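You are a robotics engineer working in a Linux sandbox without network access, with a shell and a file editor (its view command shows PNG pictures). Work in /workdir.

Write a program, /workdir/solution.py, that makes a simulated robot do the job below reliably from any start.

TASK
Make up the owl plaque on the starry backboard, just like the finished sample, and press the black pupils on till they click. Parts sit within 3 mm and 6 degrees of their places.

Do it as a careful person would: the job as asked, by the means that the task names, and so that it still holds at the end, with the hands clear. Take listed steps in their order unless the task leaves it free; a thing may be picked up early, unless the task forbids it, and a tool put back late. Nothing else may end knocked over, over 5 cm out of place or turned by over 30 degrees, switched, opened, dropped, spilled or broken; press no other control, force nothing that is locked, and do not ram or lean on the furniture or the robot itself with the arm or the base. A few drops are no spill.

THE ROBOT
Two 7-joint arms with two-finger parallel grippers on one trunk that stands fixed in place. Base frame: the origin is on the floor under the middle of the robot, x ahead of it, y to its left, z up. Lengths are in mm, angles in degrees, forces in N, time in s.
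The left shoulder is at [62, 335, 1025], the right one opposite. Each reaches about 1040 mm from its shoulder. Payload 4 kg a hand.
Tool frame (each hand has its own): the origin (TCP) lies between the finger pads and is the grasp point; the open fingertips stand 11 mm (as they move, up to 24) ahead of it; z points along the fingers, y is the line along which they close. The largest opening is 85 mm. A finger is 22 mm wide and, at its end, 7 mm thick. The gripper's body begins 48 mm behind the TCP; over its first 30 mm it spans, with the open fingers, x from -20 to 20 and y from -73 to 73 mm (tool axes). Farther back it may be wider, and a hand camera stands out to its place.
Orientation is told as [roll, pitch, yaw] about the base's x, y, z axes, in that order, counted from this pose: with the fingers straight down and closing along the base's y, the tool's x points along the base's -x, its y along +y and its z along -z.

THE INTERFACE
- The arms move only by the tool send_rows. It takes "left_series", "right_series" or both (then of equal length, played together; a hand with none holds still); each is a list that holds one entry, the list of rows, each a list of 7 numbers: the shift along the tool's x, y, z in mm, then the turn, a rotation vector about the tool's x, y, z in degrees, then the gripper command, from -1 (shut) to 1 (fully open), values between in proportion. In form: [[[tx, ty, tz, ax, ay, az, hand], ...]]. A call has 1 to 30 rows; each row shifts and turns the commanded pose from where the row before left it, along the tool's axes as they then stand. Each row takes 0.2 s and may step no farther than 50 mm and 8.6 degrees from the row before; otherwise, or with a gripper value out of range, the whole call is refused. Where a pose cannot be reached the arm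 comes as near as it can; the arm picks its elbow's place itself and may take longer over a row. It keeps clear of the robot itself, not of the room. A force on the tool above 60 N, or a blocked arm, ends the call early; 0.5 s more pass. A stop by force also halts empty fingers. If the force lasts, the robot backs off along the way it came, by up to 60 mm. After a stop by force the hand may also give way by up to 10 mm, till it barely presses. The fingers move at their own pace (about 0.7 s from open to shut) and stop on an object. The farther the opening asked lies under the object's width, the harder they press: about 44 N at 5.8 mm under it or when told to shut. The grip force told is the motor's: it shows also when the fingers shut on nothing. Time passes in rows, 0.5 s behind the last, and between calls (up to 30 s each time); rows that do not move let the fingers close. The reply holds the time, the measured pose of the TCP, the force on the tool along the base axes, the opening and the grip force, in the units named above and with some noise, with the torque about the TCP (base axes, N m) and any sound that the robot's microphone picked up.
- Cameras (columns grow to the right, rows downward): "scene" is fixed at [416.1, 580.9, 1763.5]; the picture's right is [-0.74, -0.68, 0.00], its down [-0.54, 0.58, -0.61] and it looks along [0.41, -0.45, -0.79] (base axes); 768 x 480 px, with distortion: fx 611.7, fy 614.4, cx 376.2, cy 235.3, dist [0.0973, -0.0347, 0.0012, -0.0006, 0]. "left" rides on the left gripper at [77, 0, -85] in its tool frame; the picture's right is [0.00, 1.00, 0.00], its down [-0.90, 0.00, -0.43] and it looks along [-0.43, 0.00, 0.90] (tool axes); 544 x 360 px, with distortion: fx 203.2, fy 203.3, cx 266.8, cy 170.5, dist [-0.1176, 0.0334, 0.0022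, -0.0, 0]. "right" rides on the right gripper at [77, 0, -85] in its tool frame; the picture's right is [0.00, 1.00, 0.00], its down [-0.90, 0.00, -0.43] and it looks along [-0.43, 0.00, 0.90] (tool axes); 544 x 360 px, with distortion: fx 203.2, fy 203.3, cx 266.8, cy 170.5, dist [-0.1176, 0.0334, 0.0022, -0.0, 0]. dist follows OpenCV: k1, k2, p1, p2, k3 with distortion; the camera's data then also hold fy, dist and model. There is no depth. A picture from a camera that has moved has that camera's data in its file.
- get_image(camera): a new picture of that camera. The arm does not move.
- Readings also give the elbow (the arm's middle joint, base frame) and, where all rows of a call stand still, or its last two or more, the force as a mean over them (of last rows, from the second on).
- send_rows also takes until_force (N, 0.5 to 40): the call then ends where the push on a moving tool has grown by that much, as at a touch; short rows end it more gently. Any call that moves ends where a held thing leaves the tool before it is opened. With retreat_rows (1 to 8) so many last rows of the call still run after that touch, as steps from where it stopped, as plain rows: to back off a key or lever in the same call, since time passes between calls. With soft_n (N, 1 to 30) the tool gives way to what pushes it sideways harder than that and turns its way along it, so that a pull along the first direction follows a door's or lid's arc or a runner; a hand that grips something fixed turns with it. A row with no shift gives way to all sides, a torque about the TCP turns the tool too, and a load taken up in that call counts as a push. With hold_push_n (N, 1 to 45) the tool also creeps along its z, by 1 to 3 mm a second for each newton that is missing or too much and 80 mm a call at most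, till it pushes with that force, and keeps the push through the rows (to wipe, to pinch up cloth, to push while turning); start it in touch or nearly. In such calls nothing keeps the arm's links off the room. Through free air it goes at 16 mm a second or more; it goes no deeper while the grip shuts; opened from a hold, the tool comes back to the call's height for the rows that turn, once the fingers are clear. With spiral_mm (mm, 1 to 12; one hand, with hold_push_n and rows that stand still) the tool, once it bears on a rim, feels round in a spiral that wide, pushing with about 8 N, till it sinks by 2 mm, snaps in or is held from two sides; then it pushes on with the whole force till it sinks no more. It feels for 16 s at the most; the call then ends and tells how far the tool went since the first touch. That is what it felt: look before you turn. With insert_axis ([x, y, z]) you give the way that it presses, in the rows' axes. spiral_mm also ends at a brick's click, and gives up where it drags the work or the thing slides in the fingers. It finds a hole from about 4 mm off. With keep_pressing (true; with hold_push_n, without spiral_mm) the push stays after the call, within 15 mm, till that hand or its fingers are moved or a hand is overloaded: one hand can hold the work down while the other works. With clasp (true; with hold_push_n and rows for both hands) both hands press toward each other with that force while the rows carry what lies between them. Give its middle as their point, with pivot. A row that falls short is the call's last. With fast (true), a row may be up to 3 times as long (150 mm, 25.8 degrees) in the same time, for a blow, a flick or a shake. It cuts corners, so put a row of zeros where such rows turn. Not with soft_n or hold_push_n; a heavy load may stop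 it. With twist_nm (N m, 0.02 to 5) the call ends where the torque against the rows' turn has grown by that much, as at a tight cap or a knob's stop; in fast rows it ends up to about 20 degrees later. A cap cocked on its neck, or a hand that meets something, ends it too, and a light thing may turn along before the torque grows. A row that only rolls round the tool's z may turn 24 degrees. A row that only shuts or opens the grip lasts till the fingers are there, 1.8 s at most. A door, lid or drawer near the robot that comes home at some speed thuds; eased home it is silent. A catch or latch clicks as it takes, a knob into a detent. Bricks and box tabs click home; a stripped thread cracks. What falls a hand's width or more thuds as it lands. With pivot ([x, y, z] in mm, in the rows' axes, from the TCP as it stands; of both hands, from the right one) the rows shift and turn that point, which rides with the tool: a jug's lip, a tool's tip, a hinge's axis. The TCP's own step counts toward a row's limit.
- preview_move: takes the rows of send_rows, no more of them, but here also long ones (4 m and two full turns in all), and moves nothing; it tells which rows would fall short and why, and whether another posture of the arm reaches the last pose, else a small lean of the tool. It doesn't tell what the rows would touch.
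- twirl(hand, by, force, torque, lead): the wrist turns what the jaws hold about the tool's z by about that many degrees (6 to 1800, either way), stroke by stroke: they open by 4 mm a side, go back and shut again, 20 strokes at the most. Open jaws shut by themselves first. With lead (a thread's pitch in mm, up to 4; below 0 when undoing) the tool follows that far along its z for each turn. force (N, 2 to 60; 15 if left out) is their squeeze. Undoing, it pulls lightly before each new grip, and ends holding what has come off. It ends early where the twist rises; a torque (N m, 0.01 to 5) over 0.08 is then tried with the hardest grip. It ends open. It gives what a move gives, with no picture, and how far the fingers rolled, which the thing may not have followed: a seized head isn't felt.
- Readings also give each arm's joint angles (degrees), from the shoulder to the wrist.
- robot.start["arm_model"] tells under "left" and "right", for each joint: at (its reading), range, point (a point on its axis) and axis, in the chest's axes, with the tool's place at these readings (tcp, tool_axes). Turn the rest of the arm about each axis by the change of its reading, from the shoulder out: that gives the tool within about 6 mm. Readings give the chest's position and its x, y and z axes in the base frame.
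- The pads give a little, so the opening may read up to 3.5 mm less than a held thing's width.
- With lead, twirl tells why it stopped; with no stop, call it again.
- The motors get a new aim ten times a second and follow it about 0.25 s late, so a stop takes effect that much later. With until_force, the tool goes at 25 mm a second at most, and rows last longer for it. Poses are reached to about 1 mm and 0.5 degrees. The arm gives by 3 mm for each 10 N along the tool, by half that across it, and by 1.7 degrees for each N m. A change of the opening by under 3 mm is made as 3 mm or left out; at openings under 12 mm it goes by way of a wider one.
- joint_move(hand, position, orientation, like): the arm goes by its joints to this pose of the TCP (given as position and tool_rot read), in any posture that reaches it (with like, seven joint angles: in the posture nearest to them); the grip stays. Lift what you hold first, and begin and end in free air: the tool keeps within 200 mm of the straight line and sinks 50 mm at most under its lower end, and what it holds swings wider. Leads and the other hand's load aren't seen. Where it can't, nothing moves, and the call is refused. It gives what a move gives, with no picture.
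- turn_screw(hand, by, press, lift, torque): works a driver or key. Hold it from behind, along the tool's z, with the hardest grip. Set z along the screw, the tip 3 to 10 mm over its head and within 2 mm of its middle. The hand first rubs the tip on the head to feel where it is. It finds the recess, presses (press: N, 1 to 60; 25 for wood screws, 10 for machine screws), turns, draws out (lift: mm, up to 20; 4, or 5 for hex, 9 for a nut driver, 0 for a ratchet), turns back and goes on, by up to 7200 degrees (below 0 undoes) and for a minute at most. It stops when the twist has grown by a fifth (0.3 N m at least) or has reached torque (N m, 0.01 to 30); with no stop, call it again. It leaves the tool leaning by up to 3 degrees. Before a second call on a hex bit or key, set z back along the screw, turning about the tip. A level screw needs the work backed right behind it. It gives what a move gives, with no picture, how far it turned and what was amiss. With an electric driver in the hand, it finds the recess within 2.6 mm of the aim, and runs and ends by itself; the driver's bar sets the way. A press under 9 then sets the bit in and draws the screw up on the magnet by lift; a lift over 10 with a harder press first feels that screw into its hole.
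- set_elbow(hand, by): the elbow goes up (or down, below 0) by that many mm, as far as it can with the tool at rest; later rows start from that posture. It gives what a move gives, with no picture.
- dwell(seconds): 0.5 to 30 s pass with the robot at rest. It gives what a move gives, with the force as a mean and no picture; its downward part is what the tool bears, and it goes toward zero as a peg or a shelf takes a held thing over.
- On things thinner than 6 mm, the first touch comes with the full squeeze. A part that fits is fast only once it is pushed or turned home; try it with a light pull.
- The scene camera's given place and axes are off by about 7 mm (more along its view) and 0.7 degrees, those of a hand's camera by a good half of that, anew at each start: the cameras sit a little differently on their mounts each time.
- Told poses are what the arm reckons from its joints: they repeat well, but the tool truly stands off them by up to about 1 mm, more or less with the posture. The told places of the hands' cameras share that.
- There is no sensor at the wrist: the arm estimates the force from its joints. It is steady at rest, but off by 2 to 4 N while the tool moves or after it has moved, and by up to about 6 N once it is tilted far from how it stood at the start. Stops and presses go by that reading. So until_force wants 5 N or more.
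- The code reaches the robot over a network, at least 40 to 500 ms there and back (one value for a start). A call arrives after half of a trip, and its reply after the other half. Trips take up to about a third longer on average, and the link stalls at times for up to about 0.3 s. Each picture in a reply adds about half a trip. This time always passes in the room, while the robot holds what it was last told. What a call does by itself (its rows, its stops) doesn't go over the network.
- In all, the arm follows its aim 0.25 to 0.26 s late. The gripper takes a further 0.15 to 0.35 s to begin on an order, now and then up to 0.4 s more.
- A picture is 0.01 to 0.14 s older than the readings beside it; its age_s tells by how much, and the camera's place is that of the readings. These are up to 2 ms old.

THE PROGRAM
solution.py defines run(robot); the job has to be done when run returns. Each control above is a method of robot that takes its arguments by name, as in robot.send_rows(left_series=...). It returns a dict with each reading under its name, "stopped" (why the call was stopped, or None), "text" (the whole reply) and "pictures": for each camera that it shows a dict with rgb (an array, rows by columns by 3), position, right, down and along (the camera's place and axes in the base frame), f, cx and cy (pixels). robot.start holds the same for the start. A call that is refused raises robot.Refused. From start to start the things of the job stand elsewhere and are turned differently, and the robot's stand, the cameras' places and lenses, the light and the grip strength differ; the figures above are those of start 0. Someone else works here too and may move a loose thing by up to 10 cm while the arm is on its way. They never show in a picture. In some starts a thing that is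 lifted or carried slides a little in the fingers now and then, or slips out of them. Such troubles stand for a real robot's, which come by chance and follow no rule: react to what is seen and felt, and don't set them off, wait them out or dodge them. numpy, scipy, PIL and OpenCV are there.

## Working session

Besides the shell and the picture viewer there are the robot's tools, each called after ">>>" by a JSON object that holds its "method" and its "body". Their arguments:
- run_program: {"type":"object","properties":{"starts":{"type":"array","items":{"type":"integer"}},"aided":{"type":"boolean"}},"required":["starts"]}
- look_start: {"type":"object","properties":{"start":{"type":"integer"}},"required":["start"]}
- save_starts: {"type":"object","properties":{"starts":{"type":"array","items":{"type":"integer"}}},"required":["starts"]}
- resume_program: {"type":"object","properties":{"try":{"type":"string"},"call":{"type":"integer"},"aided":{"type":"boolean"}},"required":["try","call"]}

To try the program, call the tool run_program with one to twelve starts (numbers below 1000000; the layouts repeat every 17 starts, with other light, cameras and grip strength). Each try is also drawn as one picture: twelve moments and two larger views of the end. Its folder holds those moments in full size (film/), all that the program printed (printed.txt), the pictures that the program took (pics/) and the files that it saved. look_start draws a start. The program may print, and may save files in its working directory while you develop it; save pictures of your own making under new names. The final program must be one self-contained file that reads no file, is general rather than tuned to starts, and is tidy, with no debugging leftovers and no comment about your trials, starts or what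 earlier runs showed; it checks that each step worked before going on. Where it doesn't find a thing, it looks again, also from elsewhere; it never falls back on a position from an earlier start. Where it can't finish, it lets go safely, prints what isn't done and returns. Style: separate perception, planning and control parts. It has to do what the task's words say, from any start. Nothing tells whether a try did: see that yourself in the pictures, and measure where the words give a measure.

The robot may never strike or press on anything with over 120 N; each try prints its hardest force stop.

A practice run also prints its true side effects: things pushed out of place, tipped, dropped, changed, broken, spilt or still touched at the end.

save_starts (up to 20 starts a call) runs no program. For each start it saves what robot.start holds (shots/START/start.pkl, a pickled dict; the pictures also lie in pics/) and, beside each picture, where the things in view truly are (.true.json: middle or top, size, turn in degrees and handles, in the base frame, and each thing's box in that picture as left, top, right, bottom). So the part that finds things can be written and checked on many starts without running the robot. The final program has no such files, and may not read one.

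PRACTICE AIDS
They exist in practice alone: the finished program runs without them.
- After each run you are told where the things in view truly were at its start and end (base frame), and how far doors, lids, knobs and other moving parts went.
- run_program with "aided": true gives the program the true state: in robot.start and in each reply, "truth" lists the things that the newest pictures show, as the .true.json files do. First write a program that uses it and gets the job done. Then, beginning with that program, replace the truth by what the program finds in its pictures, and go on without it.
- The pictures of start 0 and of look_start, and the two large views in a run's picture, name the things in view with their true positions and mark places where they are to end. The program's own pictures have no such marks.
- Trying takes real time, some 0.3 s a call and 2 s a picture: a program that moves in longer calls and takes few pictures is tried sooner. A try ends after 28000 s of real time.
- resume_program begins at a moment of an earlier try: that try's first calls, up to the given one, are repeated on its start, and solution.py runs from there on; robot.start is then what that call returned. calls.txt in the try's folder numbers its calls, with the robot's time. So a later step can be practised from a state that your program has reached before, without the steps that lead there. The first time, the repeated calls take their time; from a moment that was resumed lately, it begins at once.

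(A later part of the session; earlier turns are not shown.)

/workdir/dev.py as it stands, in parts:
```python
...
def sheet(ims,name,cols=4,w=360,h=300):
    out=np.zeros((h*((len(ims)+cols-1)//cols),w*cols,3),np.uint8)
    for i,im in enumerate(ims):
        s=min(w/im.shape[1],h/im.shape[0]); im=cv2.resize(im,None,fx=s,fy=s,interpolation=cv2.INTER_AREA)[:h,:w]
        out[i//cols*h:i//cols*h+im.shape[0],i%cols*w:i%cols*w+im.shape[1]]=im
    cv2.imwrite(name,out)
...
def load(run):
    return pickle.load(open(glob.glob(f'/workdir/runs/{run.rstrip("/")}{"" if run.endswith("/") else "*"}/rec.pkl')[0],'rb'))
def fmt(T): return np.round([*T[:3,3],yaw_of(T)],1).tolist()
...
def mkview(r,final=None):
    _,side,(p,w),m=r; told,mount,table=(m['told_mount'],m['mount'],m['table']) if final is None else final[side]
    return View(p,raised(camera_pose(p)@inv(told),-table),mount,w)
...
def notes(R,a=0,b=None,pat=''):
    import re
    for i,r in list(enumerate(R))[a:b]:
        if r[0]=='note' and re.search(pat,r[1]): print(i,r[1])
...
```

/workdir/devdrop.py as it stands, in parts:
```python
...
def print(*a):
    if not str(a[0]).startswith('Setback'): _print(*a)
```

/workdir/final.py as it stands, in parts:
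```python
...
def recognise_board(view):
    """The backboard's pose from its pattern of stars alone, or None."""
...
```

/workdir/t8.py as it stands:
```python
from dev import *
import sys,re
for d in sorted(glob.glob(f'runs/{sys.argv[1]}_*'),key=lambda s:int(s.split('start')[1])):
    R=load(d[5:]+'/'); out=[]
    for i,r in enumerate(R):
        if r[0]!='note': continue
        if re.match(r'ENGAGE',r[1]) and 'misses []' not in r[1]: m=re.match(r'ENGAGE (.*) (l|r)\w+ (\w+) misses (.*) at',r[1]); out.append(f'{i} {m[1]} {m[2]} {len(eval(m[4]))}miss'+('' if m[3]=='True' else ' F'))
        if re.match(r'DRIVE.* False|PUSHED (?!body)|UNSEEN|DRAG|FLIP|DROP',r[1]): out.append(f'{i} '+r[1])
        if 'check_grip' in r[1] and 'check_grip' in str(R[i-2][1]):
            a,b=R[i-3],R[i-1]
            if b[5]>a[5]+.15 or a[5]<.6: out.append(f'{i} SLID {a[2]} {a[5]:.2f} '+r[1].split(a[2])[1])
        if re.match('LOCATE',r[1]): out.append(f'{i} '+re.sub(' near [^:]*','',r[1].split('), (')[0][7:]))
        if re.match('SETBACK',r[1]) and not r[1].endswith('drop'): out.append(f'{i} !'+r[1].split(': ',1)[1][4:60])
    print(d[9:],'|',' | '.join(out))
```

>>> {"method": "run_program", "body": {"starts": [100,101,102,103,104,105,106,107,108,109,110,111], "aided": true}}

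```text
start 100: the program ran to its end; ended at 526 s after 292 calls; force stops 0; side effects: none; picture: runs/020_start100/film.png
truly, at the start (base frame, mm): starry backboard middle [653.0, 32.0, 777.0], turned -93.0 degrees; wooden branch middle [673.0, 305.0, 764.0], turned 66.0 degrees; wooden owl body middle [716.0, 180.0, 764.0], turned -96.0 degrees; wooden owl head middle [740.0, -171.0, 770.0], turned -39.0 degrees; wooden owl wing middle [598.0, 185.0, 764.0], turned -142.0 degrees; wooden owl wing middle [673.0, -313.0, 764.0], turned -134.0 degrees; wooden owl feet middle [803.0, -68.0, 764.0], turned 88.0 degrees; wooden heart middle [765.0, 320.0, 764.0], turned -71.0 degrees; wooden owl beak middle [766.0, -263.0, 764.0], turned -16.0 degrees; wooden eye disc middle [697.0, 427.0, 764.0], turned 171.0 degrees; wooden eye disc middle [634.0, -135.0, 764.0], turned -80.0 degrees; pupil button middle [619.0, 413.0, 766.0], turned -86.0 degrees; pupil button middle [629.0, -245.0, 766.0], turned 125.0 degrees; weighing bowl middle [885.0, -220.0, 783.0], turned -90.0 degrees; bag of carded green buttons middle [892.0, 235.0, 765.0], turned -76.0 degrees
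truly, at the end (base frame, mm): starry backboard middle [657.0, 31.0, 777.0], turned -93.0 degrees; wooden branch middle [576.0, 35.0, 773.0], turned -94.0 degrees; wooden owl body middle [628.0, 32.0, 773.0], turned -94.0 degrees; wooden owl head middle [705.0, 28.0, 779.0], turned -93.0 degrees; wooden owl wing middle [632.0, 79.0, 773.0], turned -101.0 degrees; wooden owl wing middle [625.0, -14.0, 773.0], turned -85.0 degrees; wooden owl feet middle [576.0, 36.0, 782.0], turned 87.0 degrees; wooden heart middle [628.0, 33.0, 782.0], turned -94.0 degrees; wooden owl beak middle [679.0, 30.0, 782.0], turned -94.0 degrees; wooden eye disc middle [705.0, 50.0, 782.0], turned 168.0 degrees; wooden eye disc middle [702.0, 6.0, 782.0], turned -72.0 degrees; pupil button middle [705.0, 50.0, 794.0], turned -168.0 degrees; pupil button middle [702.0, 6.0, 794.0], turned 103.0 degrees
The owl plaque is complete.
cpu 23 s, sim 526 s, 74 pictures

start 101: the program ran to its end; ended at 505 s after 304 calls; force stops 0; side effects: none; picture: runs/020_start101/film.png
truly, at the start (base frame, mm): starry backboard middle [600.0, 80.0, 777.0], turned -90.0 degrees; wooden branch middle [687.0, 436.0, 764.0], turned -92.0 degrees; wooden owl body middle [646.0, 225.0, 764.0], turned -72.0 degrees; wooden owl head middle [654.0, -104.0, 770.0], turned 109.0 degrees; wooden owl wing middle [644.0, 324.0, 764.0], turned 111.0 degrees; wooden owl wing middle [544.0, -152.0, 764.0], turned -48.0 degrees; wooden owl feet middle [583.0, -253.0, 764.0], turned 163.0 degrees; wooden heart middle [456.0, 310.0, 764.0], turned -35.0 degrees; wooden owl beak middle [526.0, -35.0, 764.0], turned 170.0 degrees; wooden eye disc middle [556.0, 226.0, 764.0], turned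 90.0 degrees; wooden eye disc middle [462.0, 130.0, 764.0], turned 18.0 degrees; pupil button middle [526.0, 498.0, 766.0], turned 22.0 degrees; pupil button middle [623.0, -206.0, 766.0], turned 80.0 degrees; weighing bowl middle [785.0, -170.0, 783.0], turned -90.0 degrees; finished owl sample middle [776.0, -350.0, 856.0], turned -117.0 degrees; bag of carded green buttons middle [792.0, 285.0, 765.0], turned -76.0 degrees
truly, at the end (base frame, mm): starry backboard middle [604.0, 83.0, 777.0], turned -90.0 degrees; wooden branch middle [524.0, 84.0, 773.0], turned -90.0 degrees; wooden owl body middle [576.0, 84.0, 773.0], turned -90.0 degrees; wooden owl head middle [653.0, 84.0, 779.0], turned -90.0 degrees; wooden owl wing middle [576.0, 37.0, 773.0], turned -82.0 degrees; wooden owl wing middle [577.0, 131.0, 773.0], turned -98.0 degrees; wooden owl feet middle [523.0, 84.0, 782.0], turned 90.0 degrees; wooden heart middle [576.0, 84.0, 782.0], turned -90.0 degrees; wooden owl beak middle [628.0, 84.0, 782.0], turned -91.0 degrees; wooden eye disc middle [652.0, 106.0, 782.0], turned 112.0 degrees; wooden eye disc middle [652.0, 61.0, 782.0], turned 3.0 degrees; pupil button middle [651.0, 105.0, 794.0], turned -17.0 degrees; pupil button middle [651.0, 61.0, 794.0], turned 48.0 degrees
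The owl plaque is complete.
cpu 27 s, sim 505 s, 74 pictures

start 102: the program ran to its end; ended at 1716 s after 773 calls; force stops 0; side effects: none; picture: runs/020_start102/film.png
truly, at the start (base frame, mm): starry backboard middle [755.0, -91.0, 777.0], turned -89.0 degrees; wooden branch middle [750.0, 210.0, 764.0], turned 169.0 degrees; wooden owl body middle [795.0, 51.0, 764.0], turned -165.0 degrees; wooden owl head middle [749.0, -255.0, 770.0], turned -164.0 degrees; wooden owl wing middle [705.0, 49.0, 764.0], turned 17.0 degrees; wooden owl wing middle [642.0, -259.0, 764.0], turned 46.0 degrees; wooden owl feet middle [755.0, -364.0, 764.0], turned 110.0 degrees; wooden heart middle [685.0, 133.0, 764.0], turned 151.0 degrees; wooden owl beak middle [623.0, -332.0, 764.0], turned 172.0 degrees; wooden eye disc middle [747.0, 332.0, 764.0], turned -26.0 degrees; wooden eye disc middle [703.0, -449.0, 764.0], turned 162.0 degrees; pupil button middle [763.0, 270.0, 766.0], turned 98.0 degrees; pupil button middle [632.0, -379.0, 766.0], turned 88.0 degrees
truly, at the end (base frame, mm): starry backboard middle [753.0, -92.0, 777.0], turned -89.0 degrees; wooden branch middle [672.0, -93.0, 773.0], turned 91.0 degrees; wooden owl body middle [724.0, -92.0, 773.0], turned -90.0 degrees; wooden owl head middle [801.0, -91.0, 779.0], turned -90.0 degrees; wooden owl wing middle [725.0, -139.0, 773.0], turned -81.0 degrees; wooden owl wing middle [725.0, -45.0, 773.0], turned -98.0 degrees; wooden owl feet middle [672.0, -93.0, 782.0], turned 91.0 degrees; wooden heart middle [724.0, -92.0, 782.0], turned -90.0 degrees; wooden owl beak middle [775.0, -91.0, 782.0], turned -91.0 degrees; wooden eye disc middle [799.0, -114.0, 782.0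], turned -8.0 degrees; wooden eye disc middle [799.0, -70.0, 782.0], turned 148.0 degrees; pupil button middle [800.0, -114.0, 794.0], turned 120.0 degrees; pupil button middle [799.0, -70.0, 794.0], turned 44.0 degrees
Setback: no grip will do for the right wing.
Setback: no grip will do for the right wing.
Setback: no grip will do for the right wing.
The owl plaque is complete.
cpu 81 s, sim 1716 s, 197 pictures

start 103: the program ran to its end; ended at 540 s after 290 calls; force stops 0; side effects: none; picture: runs/020_start103/film.png
truly, at the start (base frame, mm): starry backboard middle [692.0, 33.0, 777.0], turned -90.0 degrees; wooden branch middle [745.0, 317.0, 764.0], turned 50.0 degrees; wooden owl body middle [588.0, 372.0, 764.0], turned 35.0 degrees; wooden owl head middle [696.0, -218.0, 770.0], turned -88.0 degrees; wooden owl wing middle [568.0, 183.0, 764.0], turned 1.0 degrees; wooden owl wing middle [639.0, -122.0, 764.0], turned -109.0 degrees; wooden owl feet middle [746.0, -349.0, 764.0], turned -174.0 degrees; wooden heart middle [741.0, 184.0, 764.0], turned -65.0 degrees; wooden owl beak middle [716.0, -102.0, 764.0], turned 48.0 degrees; wooden eye disc middle [611.0, 272.0, 764.0], turned -112.0 degrees; wooden eye disc middle [604.0, -310.0, 764.0], turned -69.0 degrees; pupil button middle [709.0, 439.0, 766.0], turned -52.0 degrees; pupil button middle [838.0, -308.0, 766.0], turned -129.0 degrees
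truly, at the end (base frame, mm): starry backboard middle [697.0, 34.0, 777.0], turned -89.0 degrees; wooden branch middle [616.0, 33.0, 773.0], turned -89.0 degrees; wooden owl body middle [668.0, 33.0, 773.0], turned 94.0 degrees; wooden owl head middle [745.0, 34.0, 779.0], turned -89.0 degrees; wooden owl wing middle [668.0, 80.0, 773.0], turned -97.0 degrees; wooden owl wing middle [670.0, -14.0, 773.0], turned -81.0 degrees; wooden owl feet middle [616.0, 33.0, 782.0], turned -89.0 degrees; wooden heart middle [668.0, 33.0, 782.0], turned -89.0 degrees; wooden owl beak middle [720.0, 33.0, 782.0], turned -88.0 degrees; wooden eye disc middle [744.0, 57.0, 782.0], turned -40.0 degrees; wooden eye disc middle [745.0, 12.0, 782.0], turned -83.0 degrees; pupil button middle [743.0, 56.0, 794.0], turned -132.0 degrees; pupil button middle [744.0, 12.0, 794.0], turned -107.0 degrees
Setback: the pupil slipped out of the fingers.
The owl plaque is complete.
cpu 27 s, sim 540 s, 78 pictures

start 104: the program ran to its end; ended at 546 s after 303 calls; force stops 0; side effects: none; picture: runs/020_start104/film.png
truly, at the start (base frame, mm): starry backboard middle [516.0, -22.0, 777.0], turned -89.0 degrees; wooden branch middle [579.0, 277.0, 764.0], turned 3.0 degrees; wooden owl body middle [567.0, 198.0, 764.0], turned 87.0 degrees; wooden owl head middle [555.0, -181.0, 770.0], turned 97.0 degrees; wooden owl wing middle [506.0, 108.0, 764.0], turned 95.0 degrees; wooden owl wing middle [465.0, -262.0, 764.0], turned -19.0 degrees; wooden owl feet middle [482.0, -463.0, 764.0], turned -129.0 degrees; wooden heart middle [462.0, 360.0, 764.0], turned 44.0 degrees; wooden owl beak middle [457.0, -164.0, 764.0], turned 155.0 degrees; wooden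 eye disc middle [611.0, 388.0, 764.0], turned -144.0 degrees; wooden eye disc middle [579.0, -385.0, 764.0], turned 159.0 degrees; pupil button middle [476.0, 253.0, 766.0], turned -24.0 degrees; pupil button middle [641.0, -253.0, 766.0], turned -139.0 degrees; weighing bowl middle [735.0, -270.0, 783.0], turned -90.0 degrees; finished owl sample middle [735.0, -463.0, 856.0], turned -110.0 degrees; bag of carded green buttons middle [742.0, 185.0, 765.0], turned -76.0 degrees
truly, at the end (base frame, mm): starry backboard middle [517.0, -21.0, 777.0], turned -89.0 degrees; wooden branch middle [436.0, -22.0, 773.0], turned -89.0 degrees; wooden owl body middle [488.0, -21.0, 773.0], turned 91.0 degrees; wooden owl head middle [566.0, -19.0, 779.0], turned -89.0 degrees; wooden owl wing middle [490.0, -68.0, 773.0], turned -81.0 degrees; wooden owl wing middle [488.0, 26.0, 773.0], turned -97.0 degrees; wooden owl feet middle [436.0, -22.0, 782.0], turned -89.0 degrees; wooden heart middle [488.0, -21.0, 782.0], turned -90.0 degrees; wooden owl beak middle [541.0, -20.0, 782.0], turned -90.0 degrees; wooden eye disc middle [564.0, 3.0, 782.0], turned -131.0 degrees; wooden eye disc middle [564.0, -42.0, 782.0], turned -96.0 degrees; pupil button middle [563.0, 2.0, 794.0], turned -51.0 degrees; pupil button middle [564.0, -42.0, 794.0], turned 119.0 degrees; finished owl sample middle [735.0, -463.0, 856.0], turned -110.0 degrees
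The owl plaque is complete.
cpu 26 s, sim 546 s, 77 pictures

start 105: the program ran to its end; ended at 496 s after 275 calls; force stops 0; side effects: none; picture: runs/020_start105/film.png
truly, at the start (base frame, mm): starry backboard middle [566.0, -49.0, 777.0], turned 90.0 degrees; wooden branch middle [574.0, 201.0, 764.0], turned 36.0 degrees; wooden owl body middle [569.0, 85.0, 764.0], turned -176.0 degrees; wooden owl head middle [552.0, -236.0, 770.0], turned -18.0 degrees; wooden owl wing middle [444.0, 234.0, 764.0], turned 93.0 degrees; wooden owl wing middle [442.0, -171.0, 764.0], turned 67.0 degrees; wooden owl feet middle [437.0, -239.0, 764.0], turned 5.0 degrees; wooden heart middle [582.0, 348.0, 764.0], turned 142.0 degrees; wooden owl beak middle [465.0, -298.0, 764.0], turned -167.0 degrees; wooden eye disc middle [437.0, 90.0, 764.0], turned 74.0 degrees; wooden eye disc middle [516.0, -364.0, 764.0], turned 37.0 degrees; pupil button middle [648.0, 392.0, 766.0], turned 172.0 degrees; pupil button middle [585.0, -435.0, 766.0], turned -82.0 degrees; finished owl sample middle [724.0, -466.0, 856.0], turned -107.0 degrees; weighing bowl middle [735.0, -270.0, 783.0], turned -90.0 degrees; bead mug middle [870.0, -340.0, 807.0], turned -90.0 degrees
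truly, at the end (base frame, mm): starry backboard middle [566.0, -50.0, 777.0], turned 90.0 degrees; wooden branch middle [646.0, -50.0, 773.0], turned 90.0 degrees; wooden owl body middle [594.0, -50.0, 773.0], turned 90.0 degrees; wooden owl head middle [518.0, -51.0, 779.0], turned 90.0 degrees; wooden owl wing middle [593.0, -3.0, 773.0], turned 98.0 degrees; wooden owl wing middle [594.0, -98.0, 773.0], turned 82.0 degrees; wooden owl feet middle [647.0, -51.0, 782.0], turned 91.0 degrees; wooden heart middle [594.0, -51.0, 782.0], turned 90.0 degrees; wooden owl beak middle [543.0, -50.0, 782.0], turned 91.0 degrees; wooden eye disc middle [518.0, -72.0, 782.0], turned 52.0 degrees; wooden eye disc middle [519.0, -28.0, 782.0], turned 113.0 degrees; pupil button middle [519.0, -29.0, 794.0], turned 125.0 degrees; pupil button middle [519.0, -73.0, 794.0], turned 8.0 degrees; finished owl sample middle [724.0, -466.0, 856.0], turned -107.0 degrees
The owl plaque is complete.
cpu 28 s, sim 496 s, 73 pictures

start 106: the program ran to its end; ended at 601 s after 325 calls; force stops 0; side effects: none; picture: runs/020_start106/film.png
truly, at the start (base frame, mm): starry backboard middle [661.0, -5.0, 777.0], turned -92.0 degrees; wooden branch middle [640.0, 308.0, 764.0], turned 67.0 degrees; wooden owl body middle [701.0, 159.0, 764.0], turned -69.0 degrees; wooden owl head middle [717.0, -161.0, 770.0], turned -82.0 degrees; wooden owl wing middle [552.0, 405.0, 764.0], turned 10.0 degrees; wooden owl wing middle [528.0, -226.0, 764.0], turned 1.0 degrees; wooden owl feet middle [586.0, -292.0, 764.0], turned 8.0 degrees; wooden heart middle [602.0, 177.0, 764.0], turned -93.0 degrees; wooden owl beak middle [593.0, -211.0, 764.0], turned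 72.0 degrees; wooden eye disc middle [530.0, 131.0, 764.0], turned -147.0 degrees; wooden eye disc middle [608.0, -412.0, 764.0], turned 151.0 degrees; pupil button middle [713.0, 344.0, 766.0], turned 51.0 degrees; pupil button middle [514.0, -75.0, 766.0], turned 88.0 degrees; weighing bowl middle [835.0, -270.0, 783.0], turned -90.0 degrees
truly, at the end (base frame, mm): starry backboard middle [666.0, -1.0, 777.0], turned -92.0 degrees; wooden branch middle [585.0, 2.0, 773.0], turned -92.0 degrees; wooden owl body middle [637.0, 1.0, 773.0], turned -92.0 degrees; wooden owl head middle [715.0, -2.0, 779.0], turned -92.0 degrees; wooden owl wing middle [640.0, 48.0, 773.0], turned -100.0 degrees; wooden owl wing middle [636.0, -47.0, 773.0], turned -84.0 degrees; wooden owl feet middle [585.0, 2.0, 782.0], turned 88.0 degrees; wooden heart middle [637.0, 1.0, 782.0], turned -92.0 degrees; wooden owl beak middle [689.0, -2.0, 782.0], turned -90.0 degrees; wooden eye disc middle [713.0, 20.0, 782.0], turned -53.0 degrees; wooden eye disc middle [712.0, -24.0, 782.0], turned -159.0 degrees; pupil button middle [712.0, -24.0, 794.0], turned 20.0 degrees; pupil button middle [713.0, 20.0, 794.0], turned 100.0 degrees
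Setback: the eye disc does not sit in the fingers as planned.
The owl plaque is complete.
cpu 29 s, sim 601 s, 78 pictures

start 107: the program ran to its end; ended at 613 s after 324 calls; force stops 0; side effects: none; picture: runs/020_start107/film.png
truly, at the start (base frame, mm): starry backboard middle [567.0, 37.0, 777.0], turned -90.0 degrees; wooden branch middle [584.0, 357.0, 764.0], turned -2.0 degrees; wooden owl body middle [439.0, 236.0, 764.0], turned -41.0 degrees; wooden owl head middle [608.0, -136.0, 770.0], turned -74.0 degrees; wooden owl wing middle [599.0, 438.0, 764.0], turned 157.0 degrees; wooden owl wing middle [470.0, -408.0, 764.0], turned -33.0 degrees; wooden owl feet middle [461.0, -174.0, 764.0], turned -161.0 degrees; wooden heart middle [408.0, 6.0, 764.0], turned -91.0 degrees; wooden owl beak middle [442.0, -296.0, 764.0], turned -125.0 degrees; wooden eye disc middle [585.0, 275.0, 764.0], turned -25.0 degrees; wooden eye disc middle [505.0, -111.0, 764.0], turned -108.0 degrees; pupil button middle [558.0, 187.0, 766.0], turned 127.0 degrees; pupil button middle [514.0, -280.0, 766.0], turned 105.0 degrees; bag of carded green buttons middle [742.0, 235.0, 765.0], turned -76.0 degrees; cream gift card middle [735.0, 90.0, 760.0], turned -76.0 degrees; finished owl sample middle [727.0, -386.0, 856.0], turned -99.0 degrees
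truly, at the end (base frame, mm): starry backboard middle [569.0, 61.0, 777.0], turned -90.0 degrees; wooden branch middle [487.0, 61.0, 773.0], turned -90.0 degrees; wooden owl body middle [540.0, 61.0, 773.0], turned -91.0 degrees; wooden owl head middle [617.0, 61.0, 779.0], turned -90.0 degrees; wooden owl wing middle [541.0, 108.0, 773.0], turned -98.0 degrees; wooden owl wing middle [541.0, 14.0, 773.0], turned -82.0 degrees; wooden owl feet middle [487.0, 61.0, 782.0], turned -90.0 degrees; wooden heart middle [539.0, 61.0, 782.0], turned -90.0 degrees; wooden owl beak middle [591.0, 60.0, 782.0], turned -90.0 degrees; wooden eye disc middle [616.0, 39.0, 782.0], turned -69.0 degrees; wooden eye disc middle [615.0, 83.0, 782.0], turned -53.0 degrees; pupil button middle [616.0, 83.0, 794.0], turned 118.0 degrees; pupil button middle [616.0, 39.0, 794.0], turned 161.0 degrees; finished owl sample middle [727.0, -386.0, 856.0], turned -99.0 degrees
The owl plaque is complete.
cpu 27 s, sim 612 s, 73 pictures

start 108: the program ran to its end; ended at 589 s after 292 calls; force stops 0; side effects: none; picture: runs/020_start108/film.png
truly, at the start (base frame, mm): starry backboard middle [658.0, -71.0, 777.0], turned -88.0 degrees; wooden branch middle [544.0, 224.0, 764.0], turned 99.0 degrees; wooden owl body middle [710.0, 237.0, 764.0], turned -171.0 degrees; wooden owl head middle [714.0, -228.0, 770.0], turned -93.0 degrees; wooden owl wing middle [630.0, 80.0, 764.0], turned 86.0 degrees; wooden owl wing middle [619.0, -249.0, 764.0], turned 116.0 degrees; wooden owl feet middle [635.0, -504.0, 764.0], turned -170.0 degrees; wooden heart middle [512.0, -115.0, 764.0], turned -75.0 degrees; wooden owl beak middle [549.0, -341.0, 764.0],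 turned 54.0 degrees; wooden eye disc middle [503.0, 67.0, 764.0], turned 84.0 degrees; wooden eye disc middle [676.0, -353.0, 764.0], turned -153.0 degrees; pupil button middle [611.0, 306.0, 766.0], turned -162.0 degrees; pupil button middle [749.0, -357.0, 766.0], turned -112.0 degrees; finished owl sample middle [802.0, -508.0, 856.0], turned -105.0 degrees; weighing bowl middle [835.0, -320.0, 783.0], turned -90.0 degrees
truly, at the end (base frame, mm): starry backboard middle [659.0, -70.0, 777.0], turned -88.0 degrees; wooden branch middle [579.0, -73.0, 773.0], turned 92.0 degrees; wooden owl body middle [630.0, -71.0, 773.0], turned -88.0 degrees; wooden owl head middle [708.0, -69.0, 779.0], turned -88.0 degrees; wooden owl wing middle [630.0, -24.0, 773.0], turned -97.0 degrees; wooden owl wing middle [633.0, -119.0, 773.0], turned -80.0 degrees; wooden owl feet middle [578.0, -74.0, 782.0], turned -88.0 degrees; wooden heart middle [630.0, -72.0, 782.0], turned -88.0 degrees; wooden owl beak middle [683.0, -70.0, 782.0], turned -86.0 degrees; wooden eye disc middle [707.0, -91.0, 782.0], turned -4.0 degrees; wooden eye disc middle [706.0, -47.0, 782.0], turned -126.0 degrees; pupil button middle [705.0, -47.0, 794.0], turned 111.0 degrees; pupil button middle [707.0, -91.0, 794.0], turned 135.0 degrees
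The owl plaque is complete.
cpu 25 s, sim 588 s, 74 pictures

start 109: the program ran to its end; ended at 477 s after 279 calls; force stops 0; side effects: none; picture: runs/020_start109/film.png
truly, at the start (base frame, mm): starry backboard middle [519.0, 90.0, 777.0], turned -97.0 degrees; wooden branch middle [556.0, 358.0, 764.0], turned -14.0 degrees; wooden owl body middle [530.0, 254.0, 764.0], turned -84.0 degrees; wooden owl head middle [587.0, -137.0, 770.0], turned -154.0 degrees; wooden owl wing middle [543.0, 454.0, 764.0], turned -2.0 degrees; wooden owl wing middle [437.0, -63.0, 764.0], turned -63.0 degrees; wooden owl feet middle [539.0, -389.0, 764.0], turned -158.0 degrees; wooden heart middle [427.0, 229.0, 764.0], turned 4.0 degrees; wooden owl beak middle [598.0, -280.0, 764.0], turned 117.0 degrees; wooden eye disc middle [672.0, 107.0, 764.0], turned 115.0 degrees; wooden eye disc middle [478.0, -237.0, 764.0], turned -49.0 degrees; pupil button middle [613.0, 271.0, 766.0], turned 15.0 degrees; pupil button middle [551.0, -258.0, 766.0], turned -145.0 degrees; finished owl sample middle [734.0, -370.0, 856.0], turned -118.0 degrees; weighing bowl middle [735.0, -170.0, 783.0], turned -90.0 degrees; cream gift card middle [735.0, 140.0, 760.0], turned -76.0 degrees
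truly, at the end (base frame, mm): starry backboard middle [522.0, 88.0, 777.0], turned -97.0 degrees; wooden branch middle [441.0, 97.0, 773.0], turned -97.0 degrees; wooden owl body middle [493.0, 91.0, 773.0], turned -97.0 degrees; wooden owl head middle [569.0, 83.0, 779.0], turned -97.0 degrees; wooden owl wing middle [488.0, 44.0, 773.0], turned -89.0 degrees; wooden owl wing middle [500.0, 137.0, 773.0], turned -105.0 degrees; wooden owl feet middle [441.0, 98.0, 782.0], turned -97.0 degrees; wooden heart middle [493.0, 91.0, 782.0], turned -97.0 degrees; wooden owl beak middle [544.0, 86.0, 782.0], turned -97.0 degrees; wooden eye disc middle [571.0, 104.0, 782.0], turned 122.0 degrees; wooden eye disc middle [566.0, 60.0, 782.0], turned -41.0 degrees; pupil button middle [571.0, 104.0, 794.0], turned 5.0 degrees; finished owl sample middle [734.0, -370.0, 856.0], turned -118.0 degrees
The owl plaque is complete.
cpu 27 s, sim 477 s, 73 pictures

start 110: the program ran to its end; ended at 500 s after 286 calls; force stops 0; side effects: none; picture: runs/020_start110/film.png
truly, at the start (base frame, mm): starry backboard middle [604.0, -25.0, 777.0], turned -102.0 degrees; wooden branch middle [452.0, 0.0, 764.0], turned 97.0 degrees; wooden owl body middle [639.0, 223.0, 764.0], turned -145.0 degrees; wooden owl head middle [637.0, -182.0, 770.0], turned 3.0 degrees; wooden owl wing middle [562.0, 378.0, 764.0], turned -102.0 degrees; wooden owl wing middle [508.0, -172.0, 764.0], turned -165.0 degrees; wooden owl feet middle [580.0, -409.0, 764.0], turned -146.0 degrees; wooden heart middle [497.0, 172.0, 764.0], turned 84.0 degrees; wooden owl beak middle [596.0, -346.0, 764.0], turned 24.0 degrees; wooden eye disc middle [488.0, 242.0, 764.0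], turned 23.0 degrees; wooden eye disc middle [487.0, -292.0, 764.0], turned -115.0 degrees; pupil button middle [524.0, 309.0, 766.0], turned -141.0 degrees; pupil button middle [573.0, -287.0, 766.0], turned -105.0 degrees; finished owl sample middle [771.0, -478.0, 856.0], turned -104.0 degrees; weighing bowl middle [785.0, -270.0, 783.0], turned -90.0 degrees
truly, at the end (base frame, mm): starry backboard middle [608.0, -25.0, 777.0], turned -102.0 degrees; wooden branch middle [529.0, -7.0, 773.0], turned 78.0 degrees; wooden owl body middle [580.0, -19.0, 773.0], turned -102.0 degrees; wooden owl head middle [656.0, -36.0, 779.0], turned -102.0 degrees; wooden owl wing middle [591.0, 27.0, 773.0], turned -111.0 degrees; wooden owl wing middle [571.0, -65.0, 773.0], turned -94.0 degrees; wooden owl feet middle [529.0, -8.0, 782.0], turned -102.0 degrees; wooden heart middle [580.0, -19.0, 782.0], turned -102.0 degrees; wooden owl beak middle [631.0, -30.0, 782.0], turned -101.0 degrees; wooden eye disc middle [659.0, -14.0, 782.0], turned -2.0 degrees; wooden eye disc middle [649.0, -57.0, 782.0], turned -36.0 degrees; pupil button middle [649.0, -57.0, 794.0], turned 105.0 degrees; pupil button middle [659.0, -14.0, 794.0], turned -36.0 degrees
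The owl plaque is complete.
cpu 26 s, sim 500 s, 73 pictures

start 111: the program ran to its end; ended at 430 s after 221 calls; force stops 0; side effects: none; picture: runs/020_start111/film.png
truly, at the start (base frame, mm): starry backboard middle [713.0, -66.0, 777.0], turned -88.0 degrees; wooden branch middle [606.0, 75.0, 764.0], turned 11.0 degrees; wooden owl body middle [736.0, 102.0, 764.0], turned -168.0 degrees; wooden owl head middle [738.0, -251.0, 770.0], turned -85.0 degrees; wooden owl wing middle [616.0, 316.0, 764.0], turned 62.0 degrees; wooden owl wing middle [632.0, -238.0, 764.0], turned 175.0 degrees; wooden owl feet middle [615.0, -466.0, 764.0], turned 118.0 degrees; wooden heart middle [581.0, 171.0, 764.0], turned 30.0 degrees; wooden owl beak middle [580.0, -235.0, 764.0], turned -33.0 degrees; wooden eye disc middle [653.0, 197.0, 764.0], turned 161.0 degrees; wooden eye disc middle [638.0, -333.0, 764.0], turned -70.0 degrees; pupil button middle [693.0, 271.0, 766.0], turned -64.0 degrees; pupil button middle [760.0, -367.0, 766.0], turned 0.0 degrees
truly, at the end (base frame, mm): starry backboard middle [713.0, -66.0, 777.0], turned -88.0 degrees; wooden branch middle [606.0, 75.0, 764.0], turned 11.0 degrees; wooden owl body middle [736.0, 102.0, 764.0], turned -168.0 degrees; wooden owl head middle [738.0, -251.0, 770.0], turned -85.0 degrees; wooden owl wing middle [616.0, 316.0, 764.0], turned 62.0 degrees; wooden owl wing middle [632.0, -238.0, 764.0], turned 175.0 degrees; wooden owl feet middle [615.0, -466.0, 764.0], turned 118.0 degrees; wooden heart middle [581.0, 171.0, 764.0], turned 30.0 degrees; wooden owl beak middle [580.0, -235.0, 764.0], turned -33.0 degrees; wooden eye disc middle [653.0, 197.0, 764.0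], turned 161.0 degrees; wooden eye disc middle [638.0, -333.0, 764.0], turned -70.0 degrees; pupil button middle [693.0, 271.0, 766.0], turned -64.0 degrees; pupil button middle [760.0, -367.0, 766.0], turned 0.0 degrees
Setback: the left camera could not be calibrated.
Setback: the left camera could not be calibrated.
Setback: the left camera could not be calibrated.
Not done: left wing, right wing, branch, head, body, feet, heart, beak, left eye disc, right eye disc, left pupil, right pupil.
cpu 11 s, sim 430 s, 90 pictures
```

```bash
cd /workdir && python3 t8.py 020 | cut -c1-900; python3 - <<'P'
from dev import *
R=load('020_start111/')
notes(R,0,None,'')
ims=[]
for i,r in enumerate(R):
    if r[0]=='shot' and 'calibrate' in str(r[3]['by']):
        v=mkview(r); b=recognise_board(v); print(i,r[1],len(v.stars),None if b is None else fmt(b))
        im=r[2][0]['rgb'][:,:,::-1].copy()
        for p in v.stars: cv2.circle(im,tuple(np.int32(p+.5)),5,(0,0,255),1)
        ims.append(im)
sheet([im[0:330,70:470] for im in ims[:8]],'v/a.png',cols=4,w=400,h=330)
P
```

```text
start100 | 376 left eye disc l 2miss
start101 | 89 left wing l 1miss | 350 beak l 2miss | 451 left pupil l 2miss
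start102 | 112 wing: [([657.9, 369.5, -0.4, 6.4], 0, 1.0 | 113 FLIP done | 137 wing: [([657.4, 369.5, -0.8, 1.6], 0, 1.0 | 138 FLIP done | 163 wing: [([658.0, 370.2, -0.5, 4.8], 0, 1.0 | 164 FLIP done | 188 wing: [([657.4, 370.1, -0.5, -0.3], 0, 1.0 | 189 FLIP done | 213 wing: [([657.8, 369.8, -0.3, 2.8], 0, 1.0 | 214 FLIP done | 238 wing: [([657.7, 370.3, -0.4, 6.2], 0, 1.0 | 239 FLIP done | 263 wing: [([658.0, 369.4, -0.2, 1.3], 0, 1.0 | 264 FLIP done | 288 wing: [([658.4, 371.0, -0.3, 4.4], 0, 1.0 | 289 FLIP done | 294 !rip will do for the right wing | 314 wing: [([657.5, 369.6, -0.2, -0.6], 0, 1.0 | 315 FLIP done | 339 wing: [([658.1, 370.4, -0.1, 2.5], 0, 1.0 | 340 FLIP done | 365 wing: [([657.3, 369.9, -0.6, 6.3], 0, 1.0 | 366 FLIP done | 392 wing: [([658.2, 370.2, -0.4, 1.3], 0, 1.0 | 393 FLIP done | 417 wing: [([658.2, 370.3, 0.0, 4.8], 0, 1.0 | 418 FLIP done | 442 wing: [([658.2
start103 | 409 !pupil slipped out of the fingers | 419 pupil: [([724.5, 291.0, -0.3, 1.6], 0, 1.0
start104 | 341 beak l 3miss F | 354 beak l 3miss
start105 | 
start106 | 90 left wing l 2miss | 348 !eye disc does not sit in the fingers as planned | 361 eye disc: [([533.7, 135.3, -0.9, -0.1], 0, 1.0 | 388 left eye disc l 1miss | 467 left pupil l 2miss | 509 right pupil l 1miss
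start107 | 89 left wing l 1miss | 273 feet l 1miss | 341 beak l 1miss | 389 left eye disc l 2miss | 426 right eye disc l 1miss | 466 left pupil l 2miss
start108 | 
start109 | 122 right wing l 1miss | 423 left pupil l 1miss
start110 | 
start111 | 75 !left camera could not be calibrated | 150 !left camera could not be calibrated | 225 !left camera could not be calibrated
43 cal [-2.12, -0.33, 2.68, -0.16, -0.16, -0.09] [712.8, -66.0, 0.0, -87.9] misfit 0.16 [32, 33, 32, 33] [760.0, 760.1]
75 SETBACK in prepare: the left camera could not be calibrated
118 cal [0.0, -0.42, 0.08, -0.09, -0.04, -0.0] [712.9, -66.1, 0.0, -87.9] misfit 0.12 [32, 34, 29, 32] [759.3, 759.8]
150 SETBACK in prepare: the left camera could not be calibrated
193 cal [0.21, -0.05, -0.19, -0.01, -0.04, -0.01] [713.0, -66.0, 0.0, -87.9] misfit 0.11 [32, 32, 30, 32] [759.1, 760.0]
225 SETBACK in prepare: the left camera could not be calibrated
36 right 32 [715.3, -68.1, 2.4, -87.9]
38 right 33 [711.2, -68.7, 2.3, -87.8]
40 right 32 [714.9, -67.9, 2.5, -87.9]
42 right 33 [715.2, -64.1, 2.6, -87.9]
52 left 6 [713.1, -65.8, -4.7, -87.6]
54 left 4 None
56 left 9 [712.5, -65.4, -4.5, -87.7]
58 left 0 None
60 left 4 None
62 left 5 None
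64 left 6 [712.6, -65.8, -4.6, -87.7]
66 left 2 None
68 left 4 None
70 left 4 None
72 left 6 [712.5, -65.6, -4.7, -87.7]
74 left 1 None
111 right 32 [712.9, -66.3, -0.0, -87.9]
113 right 34 [712.9, -66.2, 0.1, -87.9]
115 right 29 [712.8, -66.3, 0.3, -87.9]
117 right 32 [713.0, -66.0, 0.2, -87.9]
127 left 5 None
129 left 5 None
131 left 5 None
133 left 3 None
135 left 4 None
137 left 4 None
139 left 10 [712.7, -65.7, -4.5, -87.7]
141 left 1 None
143 left 4 None
145 left 4 None
147 left 5 None
149 left 3 None
186 right 32 [712.8, -66.1, -0.3, -87.9]
188 right 32 [713.1, -65.9, -0.3, -87.9]
190 right 30 [712.9, -65.9, -0.1, -87.9]
192 right 32 [713.0, -66.0, -0.2, -87.9]
202 left 4 None
204 left 4 None
206 left 7 [712.7, -66.0, -4.8, -87.7]
208 left 2 None
210 left 4 None
212 left 5 None
214 left 6 [712.6, -65.4, -4.7, -87.7]
216 left 1 None
218 left 4 None
220 left 5 None
222 left 6 [712.7, -65.6, -4.3, -87.6]
224 left 4 None
```

View /workdir/v/a.png

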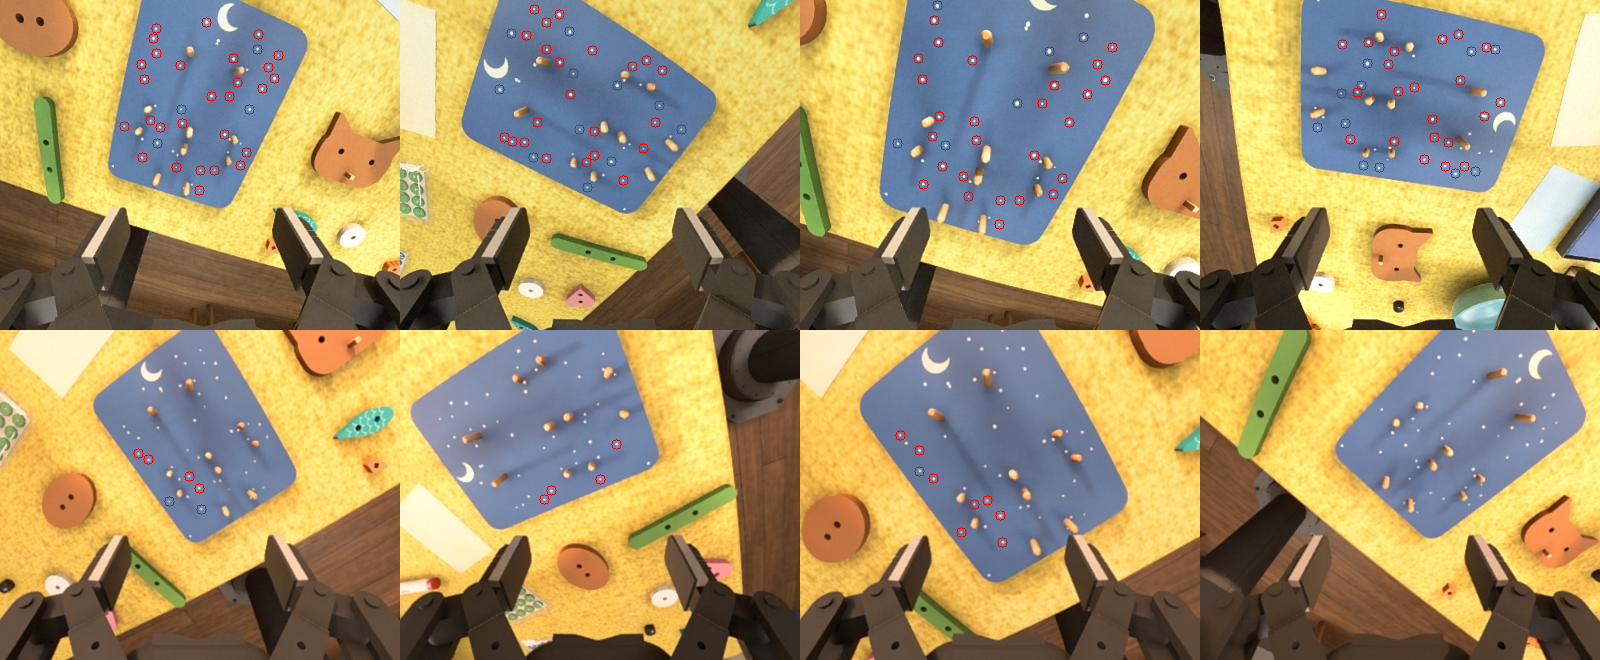

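>>> {"method": "save_starts", "body": {"starts": [111,200,201,202,203,204,205,206,207,208,209,210,211,212,213,214,215,216,217,218]}}

```text
shots/111: start.pkl, pics/000_scene.true.json, pics/000_right.true.json, pics/000_left.true.json
shots/200: start.pkl, pics/000_scene.true.json, pics/000_right.true.json, pics/000_left.true.json
shots/201: start.pkl, pics/000_scene.true.json, pics/000_right.true.json, pics/000_left.true.json
shots/202: start.pkl, pics/000_scene.true.json, pics/000_right.true.json, pics/000_left.true.json
shots/203: start.pkl, pics/000_scene.true.json, pics/000_right.true.json, pics/000_left.true.json
shots/204: start.pkl, pics/000_scene.true.json, pics/000_right.true.json, pics/000_left.true.json
shots/205: start.pkl, pics/000_scene.true.json, pics/000_right.true.json, pics/000_left.true.json
shots/206: start.pkl, pics/000_scene.true.json, pics/000_right.true.json, pics/000_left.true.json
shots/207: start.pkl, pics/000_scene.true.json, pics/000_right.true.json, pics/000_left.true.json
shots/208: start.pkl, pics/000_scene.true.json, pics/000_right.true.json, pics/000_left.true.json
shots/209: start.pkl, pics/000_scene.true.json, pics/000_right.true.json, pics/000_left.true.json
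shots/210: start.pkl, pics/000_scene.true.json, pics/000_right.true.json, pics/000_left.true.json
shots/211: start.pkl, pics/000_scene.true.json, pics/000_right.true.json, pics/000_left.true.json
shots/212: start.pkl, pics/000_scene.true.json, pics/000_right.true.json, pics/000_left.true.json
shots/213: start.pkl, pics/000_scene.true.json, pics/000_right.true.json, pics/000_left.true.json
shots/214: start.pkl, pics/000_scene.true.json, pics/000_right.true.json, pics/000_left.true.json
shots/215: start.pkl, pics/000_scene.true.json, pics/000_right.true.json, pics/000_left.true.json
shots/216: start.pkl, pics/000_scene.true.json, pics/000_right.true.json, pics/000_left.true.json
shots/217: start.pkl, pics/000_scene.true.json, pics/000_right.true.json, pics/000_left.true.json
shots/218: start.pkl, pics/000_scene.true.json, pics/000_right.true.json, pics/000_left.true.json
```

```bash
cd /workdir && cat col.py; ls shots/111 shots/111/pics; head -c 900 shots/111/pics/*left.true.json
```

```text
from off import *
import json,collections
np.set_printoptions(suppress=True,linewidth=200)
D=collections.defaultdict(list); br=[]
for s in range(57):
    d=pickle.load(open(f'shots/{s}/start.pkl','rb'))
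    a=json.load(open(f'shots/{s}/pics/000_scene.true.json'))['things']; b=json.load(open(f'shots/{s%17}/pics/000_scene.true.json'))['things']
    if [t['centre'] for t in a[:13]]!=[t['centre'] for t in b[:13]]: print('layout differs',s)
    for h in ('left','right'):
        rgb=d['pictures'][h]['rgb']; T=json.load(open(f'shots/{s}/pics/000_{h}.true.json'))['things']; tb=[]
        for t in T[:13]:
            if 'box' not in t: continue
            l,tp,r,bt=t['box']
            if bt>190 or l<20 or r>524: continue
            cx,cy=(l+r)//2,(tp+bt)//2; n=t['name']
            k={'starry backboard':15,'wooden owl body':5,'wooden owl head':6,'wooden eye disc':4,'wooden heart':4}.get(n,2)
            p=rgb[cy-k:cy+k+1,cx-k:cx+k+1].reshape(-1,3).astype(float)
            o=np.argsort(p.sum(1)); p=p[o[len(o)//2:-max(1,len(o)//8)]] if n!='pupil button' else p[o[:len(o)//2]]
            D[n].append(np.median(p,0)); D['table'].append(np.median(rgb[tp-4:bt+4,l-6:l-3].reshape(-1,3),0)); tb.append(D['table'][-1])
        if tb: br.append((np.median(tb,0).sum(),s,h))
for n,c in D.items():
    c=np.array(c,np.float32); hsv=cv2.cvtColor(c[None]/255,cv2.COLOR_RGB2HSV)[0]; hsv[:,0]=np.where(hsv[:,0]>300,hsv[:,0]-360,hsv[:,0])
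    print(n,len(c),'H',np.round(np.percentile(hsv[:,0],[1,10,50,90,99])),'S',np.round(np.percentile(hsv[:,1],[1,10,50,90,99]),2),'V',np.round(np.percentile(hsv[:,2],[1,10,50,90,99]),2))
br.sort(); print(br[:4],br[-8:])
ims=[pickle.load(open(f'shots/{s}/start.pkl','rb'))['pictures'][h]['rgb'] for _,s,h in br[:2]+br[-7:]]
cv2.imwrite('v/a.png',np.vstack([np.hstack(ims[i:i+3]) for i in (0,3,6)])[...,::-1])
shots/111:
pics
start.pkl

shots/111/pics:
000_left.json
000_left.png
000_left.true.json
000_right.json
000_right.png
000_right.true.json
000_scene.json
000_scene.png
000_scene.true.json
{"time_s": 0.0, "things": [{"name": "starry backboard", "centre": [713.0, -66.0, 777.0], "size": [150.0, 200.0, 34.0], "yaw": -88.0, "tilt": 0, "foot_top_z": [760.0, 793.0], "box": [195, 226, 260, 285]}, {"name": "wooden branch", "centre": [606.0, 75.0, 764.0], "size": [132.0, 18.0, 9.0], "yaw": 11.0, "tilt": 0, "foot_top_z": [760.0, 769.0], "box": [278, 201, 295, 248]}, {"name": "wooden owl body", "centre": [736.0, 102.0, 764.0], "size": [58.0, 78.0, 9.0], "yaw": -168.0, "tilt": 0, "foot_top_z": [760.0, 769.0], "box": [280, 255, 311, 274]}, {"name": "wooden owl head", "centre": [738.0, -251.0, 770.0], "size": [96.0, 71.0, 20.0], "yaw": -85.0, "tilt": 0, "foot_top_z": [760.0, 780.0]}, {"name": "wooden owl wing", "centre": [616.0, 316.0, 764.0], "size": [26.0, 70.0, 9.0], "yaw": 62.0, "tilt": 0, "foot_top_z": [760.0, 769.0], "box": [378, 215, 400, 238]}, {"name": "wooden owl wing", "centr
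```

>>> {"method": "save_starts", "body": {"starts": [219,220,221,222,223,224,225,226,227,228,229,230,231,232,233,234,235,236,237,238]}}

```text
shots/219: start.pkl, pics/000_scene.true.json, pics/000_right.true.json, pics/000_left.true.json
shots/220: start.pkl, pics/000_scene.true.json, pics/000_right.true.json, pics/000_left.true.json
shots/221: start.pkl, pics/000_scene.true.json, pics/000_right.true.json, pics/000_left.true.json
shots/222: start.pkl, pics/000_scene.true.json, pics/000_right.true.json, pics/000_left.true.json
shots/223: start.pkl, pics/000_scene.true.json, pics/000_right.true.json, pics/000_left.true.json
shots/224: start.pkl, pics/000_scene.true.json, pics/000_right.true.json, pics/000_left.true.json
shots/225: start.pkl, pics/000_scene.true.json, pics/000_right.true.json, pics/000_left.true.json
shots/226: start.pkl, pics/000_scene.true.json, pics/000_right.true.json, pics/000_left.true.json
shots/227: start.pkl, pics/000_scene.true.json, pics/000_right.true.json, pics/000_left.true.json
shots/228: start.pkl, pics/000_scene.true.json, pics/000_right.true.json, pics/000_left.true.json
shots/229: start.pkl, pics/000_scene.true.json, pics/000_right.true.json, pics/000_left.true.json
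shots/230: start.pkl, pics/000_scene.true.json, pics/000_right.true.json, pics/000_left.true.json
shots/231: start.pkl, pics/000_scene.true.json, pics/000_right.true.json, pics/000_left.true.json
shots/232: start.pkl, pics/000_scene.true.json, pics/000_right.true.json, pics/000_left.true.json
shots/233: start.pkl, pics/000_scene.true.json, pics/000_right.true.json, pics/000_left.true.json
shots/234: start.pkl, pics/000_scene.true.json, pics/000_right.true.json, pics/000_left.true.json
shots/235: start.pkl, pics/000_scene.true.json, pics/000_right.true.json, pics/000_left.true.json
shots/236: start.pkl, pics/000_scene.true.json, pics/000_right.true.json, pics/000_left.true.json
shots/237: start.pkl, pics/000_scene.true.json, pics/000_right.true.json, pics/000_left.true.json
shots/238: start.pkl, pics/000_scene.true.json, pics/000_right.true.json, pics/000_left.true.json
```

>>> {"method": "save_starts", "body": {"starts": [239,240,241,242,243,244,245,246,247,248,249,250,251,252,253,254,255,256,257,258]}}

```text
shots/239: start.pkl, pics/000_scene.true.json, pics/000_right.true.json, pics/000_left.true.json
shots/240: start.pkl, pics/000_scene.true.json, pics/000_right.true.json, pics/000_left.true.json
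shots/241: start.pkl, pics/000_scene.true.json, pics/000_right.true.json, pics/000_left.true.json
shots/242: start.pkl, pics/000_scene.true.json, pics/000_right.true.json, pics/000_left.true.json
shots/243: start.pkl, pics/000_scene.true.json, pics/000_right.true.json, pics/000_left.true.json
shots/244: start.pkl, pics/000_scene.true.json, pics/000_right.true.json, pics/000_left.true.json
shots/245: start.pkl, pics/000_scene.true.json, pics/000_right.true.json, pics/000_left.true.json
shots/246: start.pkl, pics/000_scene.true.json, pics/000_right.true.json, pics/000_left.true.json
shots/247: start.pkl, pics/000_scene.true.json, pics/000_right.true.json, pics/000_left.true.json
shots/248: start.pkl, pics/000_scene.true.json, pics/000_right.true.json, pics/000_left.true.json
shots/249: start.pkl, pics/000_scene.true.json, pics/000_right.true.json, pics/000_left.true.json
shots/250: start.pkl, pics/000_scene.true.json, pics/000_right.true.json, pics/000_left.true.json
shots/251: start.pkl, pics/000_scene.true.json, pics/000_right.true.json, pics/000_left.true.json
shots/252: start.pkl, pics/000_scene.true.json, pics/000_right.true.json, pics/000_left.true.json
shots/253: start.pkl, pics/000_scene.true.json, pics/000_right.true.json, pics/000_left.true.json
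shots/254: start.pkl, pics/000_scene.true.json, pics/000_right.true.json, pics/000_left.true.json
shots/255: start.pkl, pics/000_scene.true.json, pics/000_right.true.json, pics/000_left.true.json
shots/256: start.pkl, pics/000_scene.true.json, pics/000_right.true.json, pics/000_left.true.json
shots/257: start.pkl, pics/000_scene.true.json, pics/000_right.true.json, pics/000_left.true.json
shots/258: start.pkl, pics/000_scene.true.json, pics/000_right.true.json, pics/000_left.true.json
```

>>> {"method": "save_starts", "body": {"starts": [259,260,261,262,263,264,265,266,267,268,269,270,271,272,273,274,275,276,277,278]}}

```text
shots/259: start.pkl, pics/000_scene.true.json, pics/000_right.true.json, pics/000_left.true.json
shots/260: start.pkl, pics/000_scene.true.json, pics/000_right.true.json, pics/000_left.true.json
shots/261: start.pkl, pics/000_scene.true.json, pics/000_right.true.json, pics/000_left.true.json
shots/262: start.pkl, pics/000_scene.true.json, pics/000_right.true.json, pics/000_left.true.json
shots/263: start.pkl, pics/000_scene.true.json, pics/000_right.true.json, pics/000_left.true.json
shots/264: start.pkl, pics/000_scene.true.json, pics/000_right.true.json, pics/000_left.true.json
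shots/265: start.pkl, pics/000_scene.true.json, pics/000_right.true.json, pics/000_left.true.json
shots/266: start.pkl, pics/000_scene.true.json, pics/000_right.true.json, pics/000_left.true.json
shots/267: start.pkl, pics/000_scene.true.json, pics/000_right.true.json, pics/000_left.true.json
shots/268: start.pkl, pics/000_scene.true.json, pics/000_right.true.json, pics/000_left.true.json
shots/269: start.pkl, pics/000_scene.true.json, pics/000_right.true.json, pics/000_left.true.json
shots/270: start.pkl, pics/000_scene.true.json, pics/000_right.true.json, pics/000_left.true.json
shots/271: start.pkl, pics/000_scene.true.json, pics/000_right.true.json, pics/000_left.true.json
shots/272: start.pkl, pics/000_scene.true.json, pics/000_right.true.json, pics/000_left.true.json
shots/273: start.pkl, pics/000_scene.true.json, pics/000_right.true.json, pics/000_left.true.json
shots/274: start.pkl, pics/000_scene.true.json, pics/000_right.true.json, pics/000_left.true.json
shots/275: start.pkl, pics/000_scene.true.json, pics/000_right.true.json, pics/000_left.true.json
shots/276: start.pkl, pics/000_scene.true.json, pics/000_right.true.json, pics/000_left.true.json
shots/277: start.pkl, pics/000_scene.true.json, pics/000_right.true.json, pics/000_left.true.json
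shots/278: start.pkl, pics/000_scene.true.json, pics/000_right.true.json, pics/000_left.true.json
```

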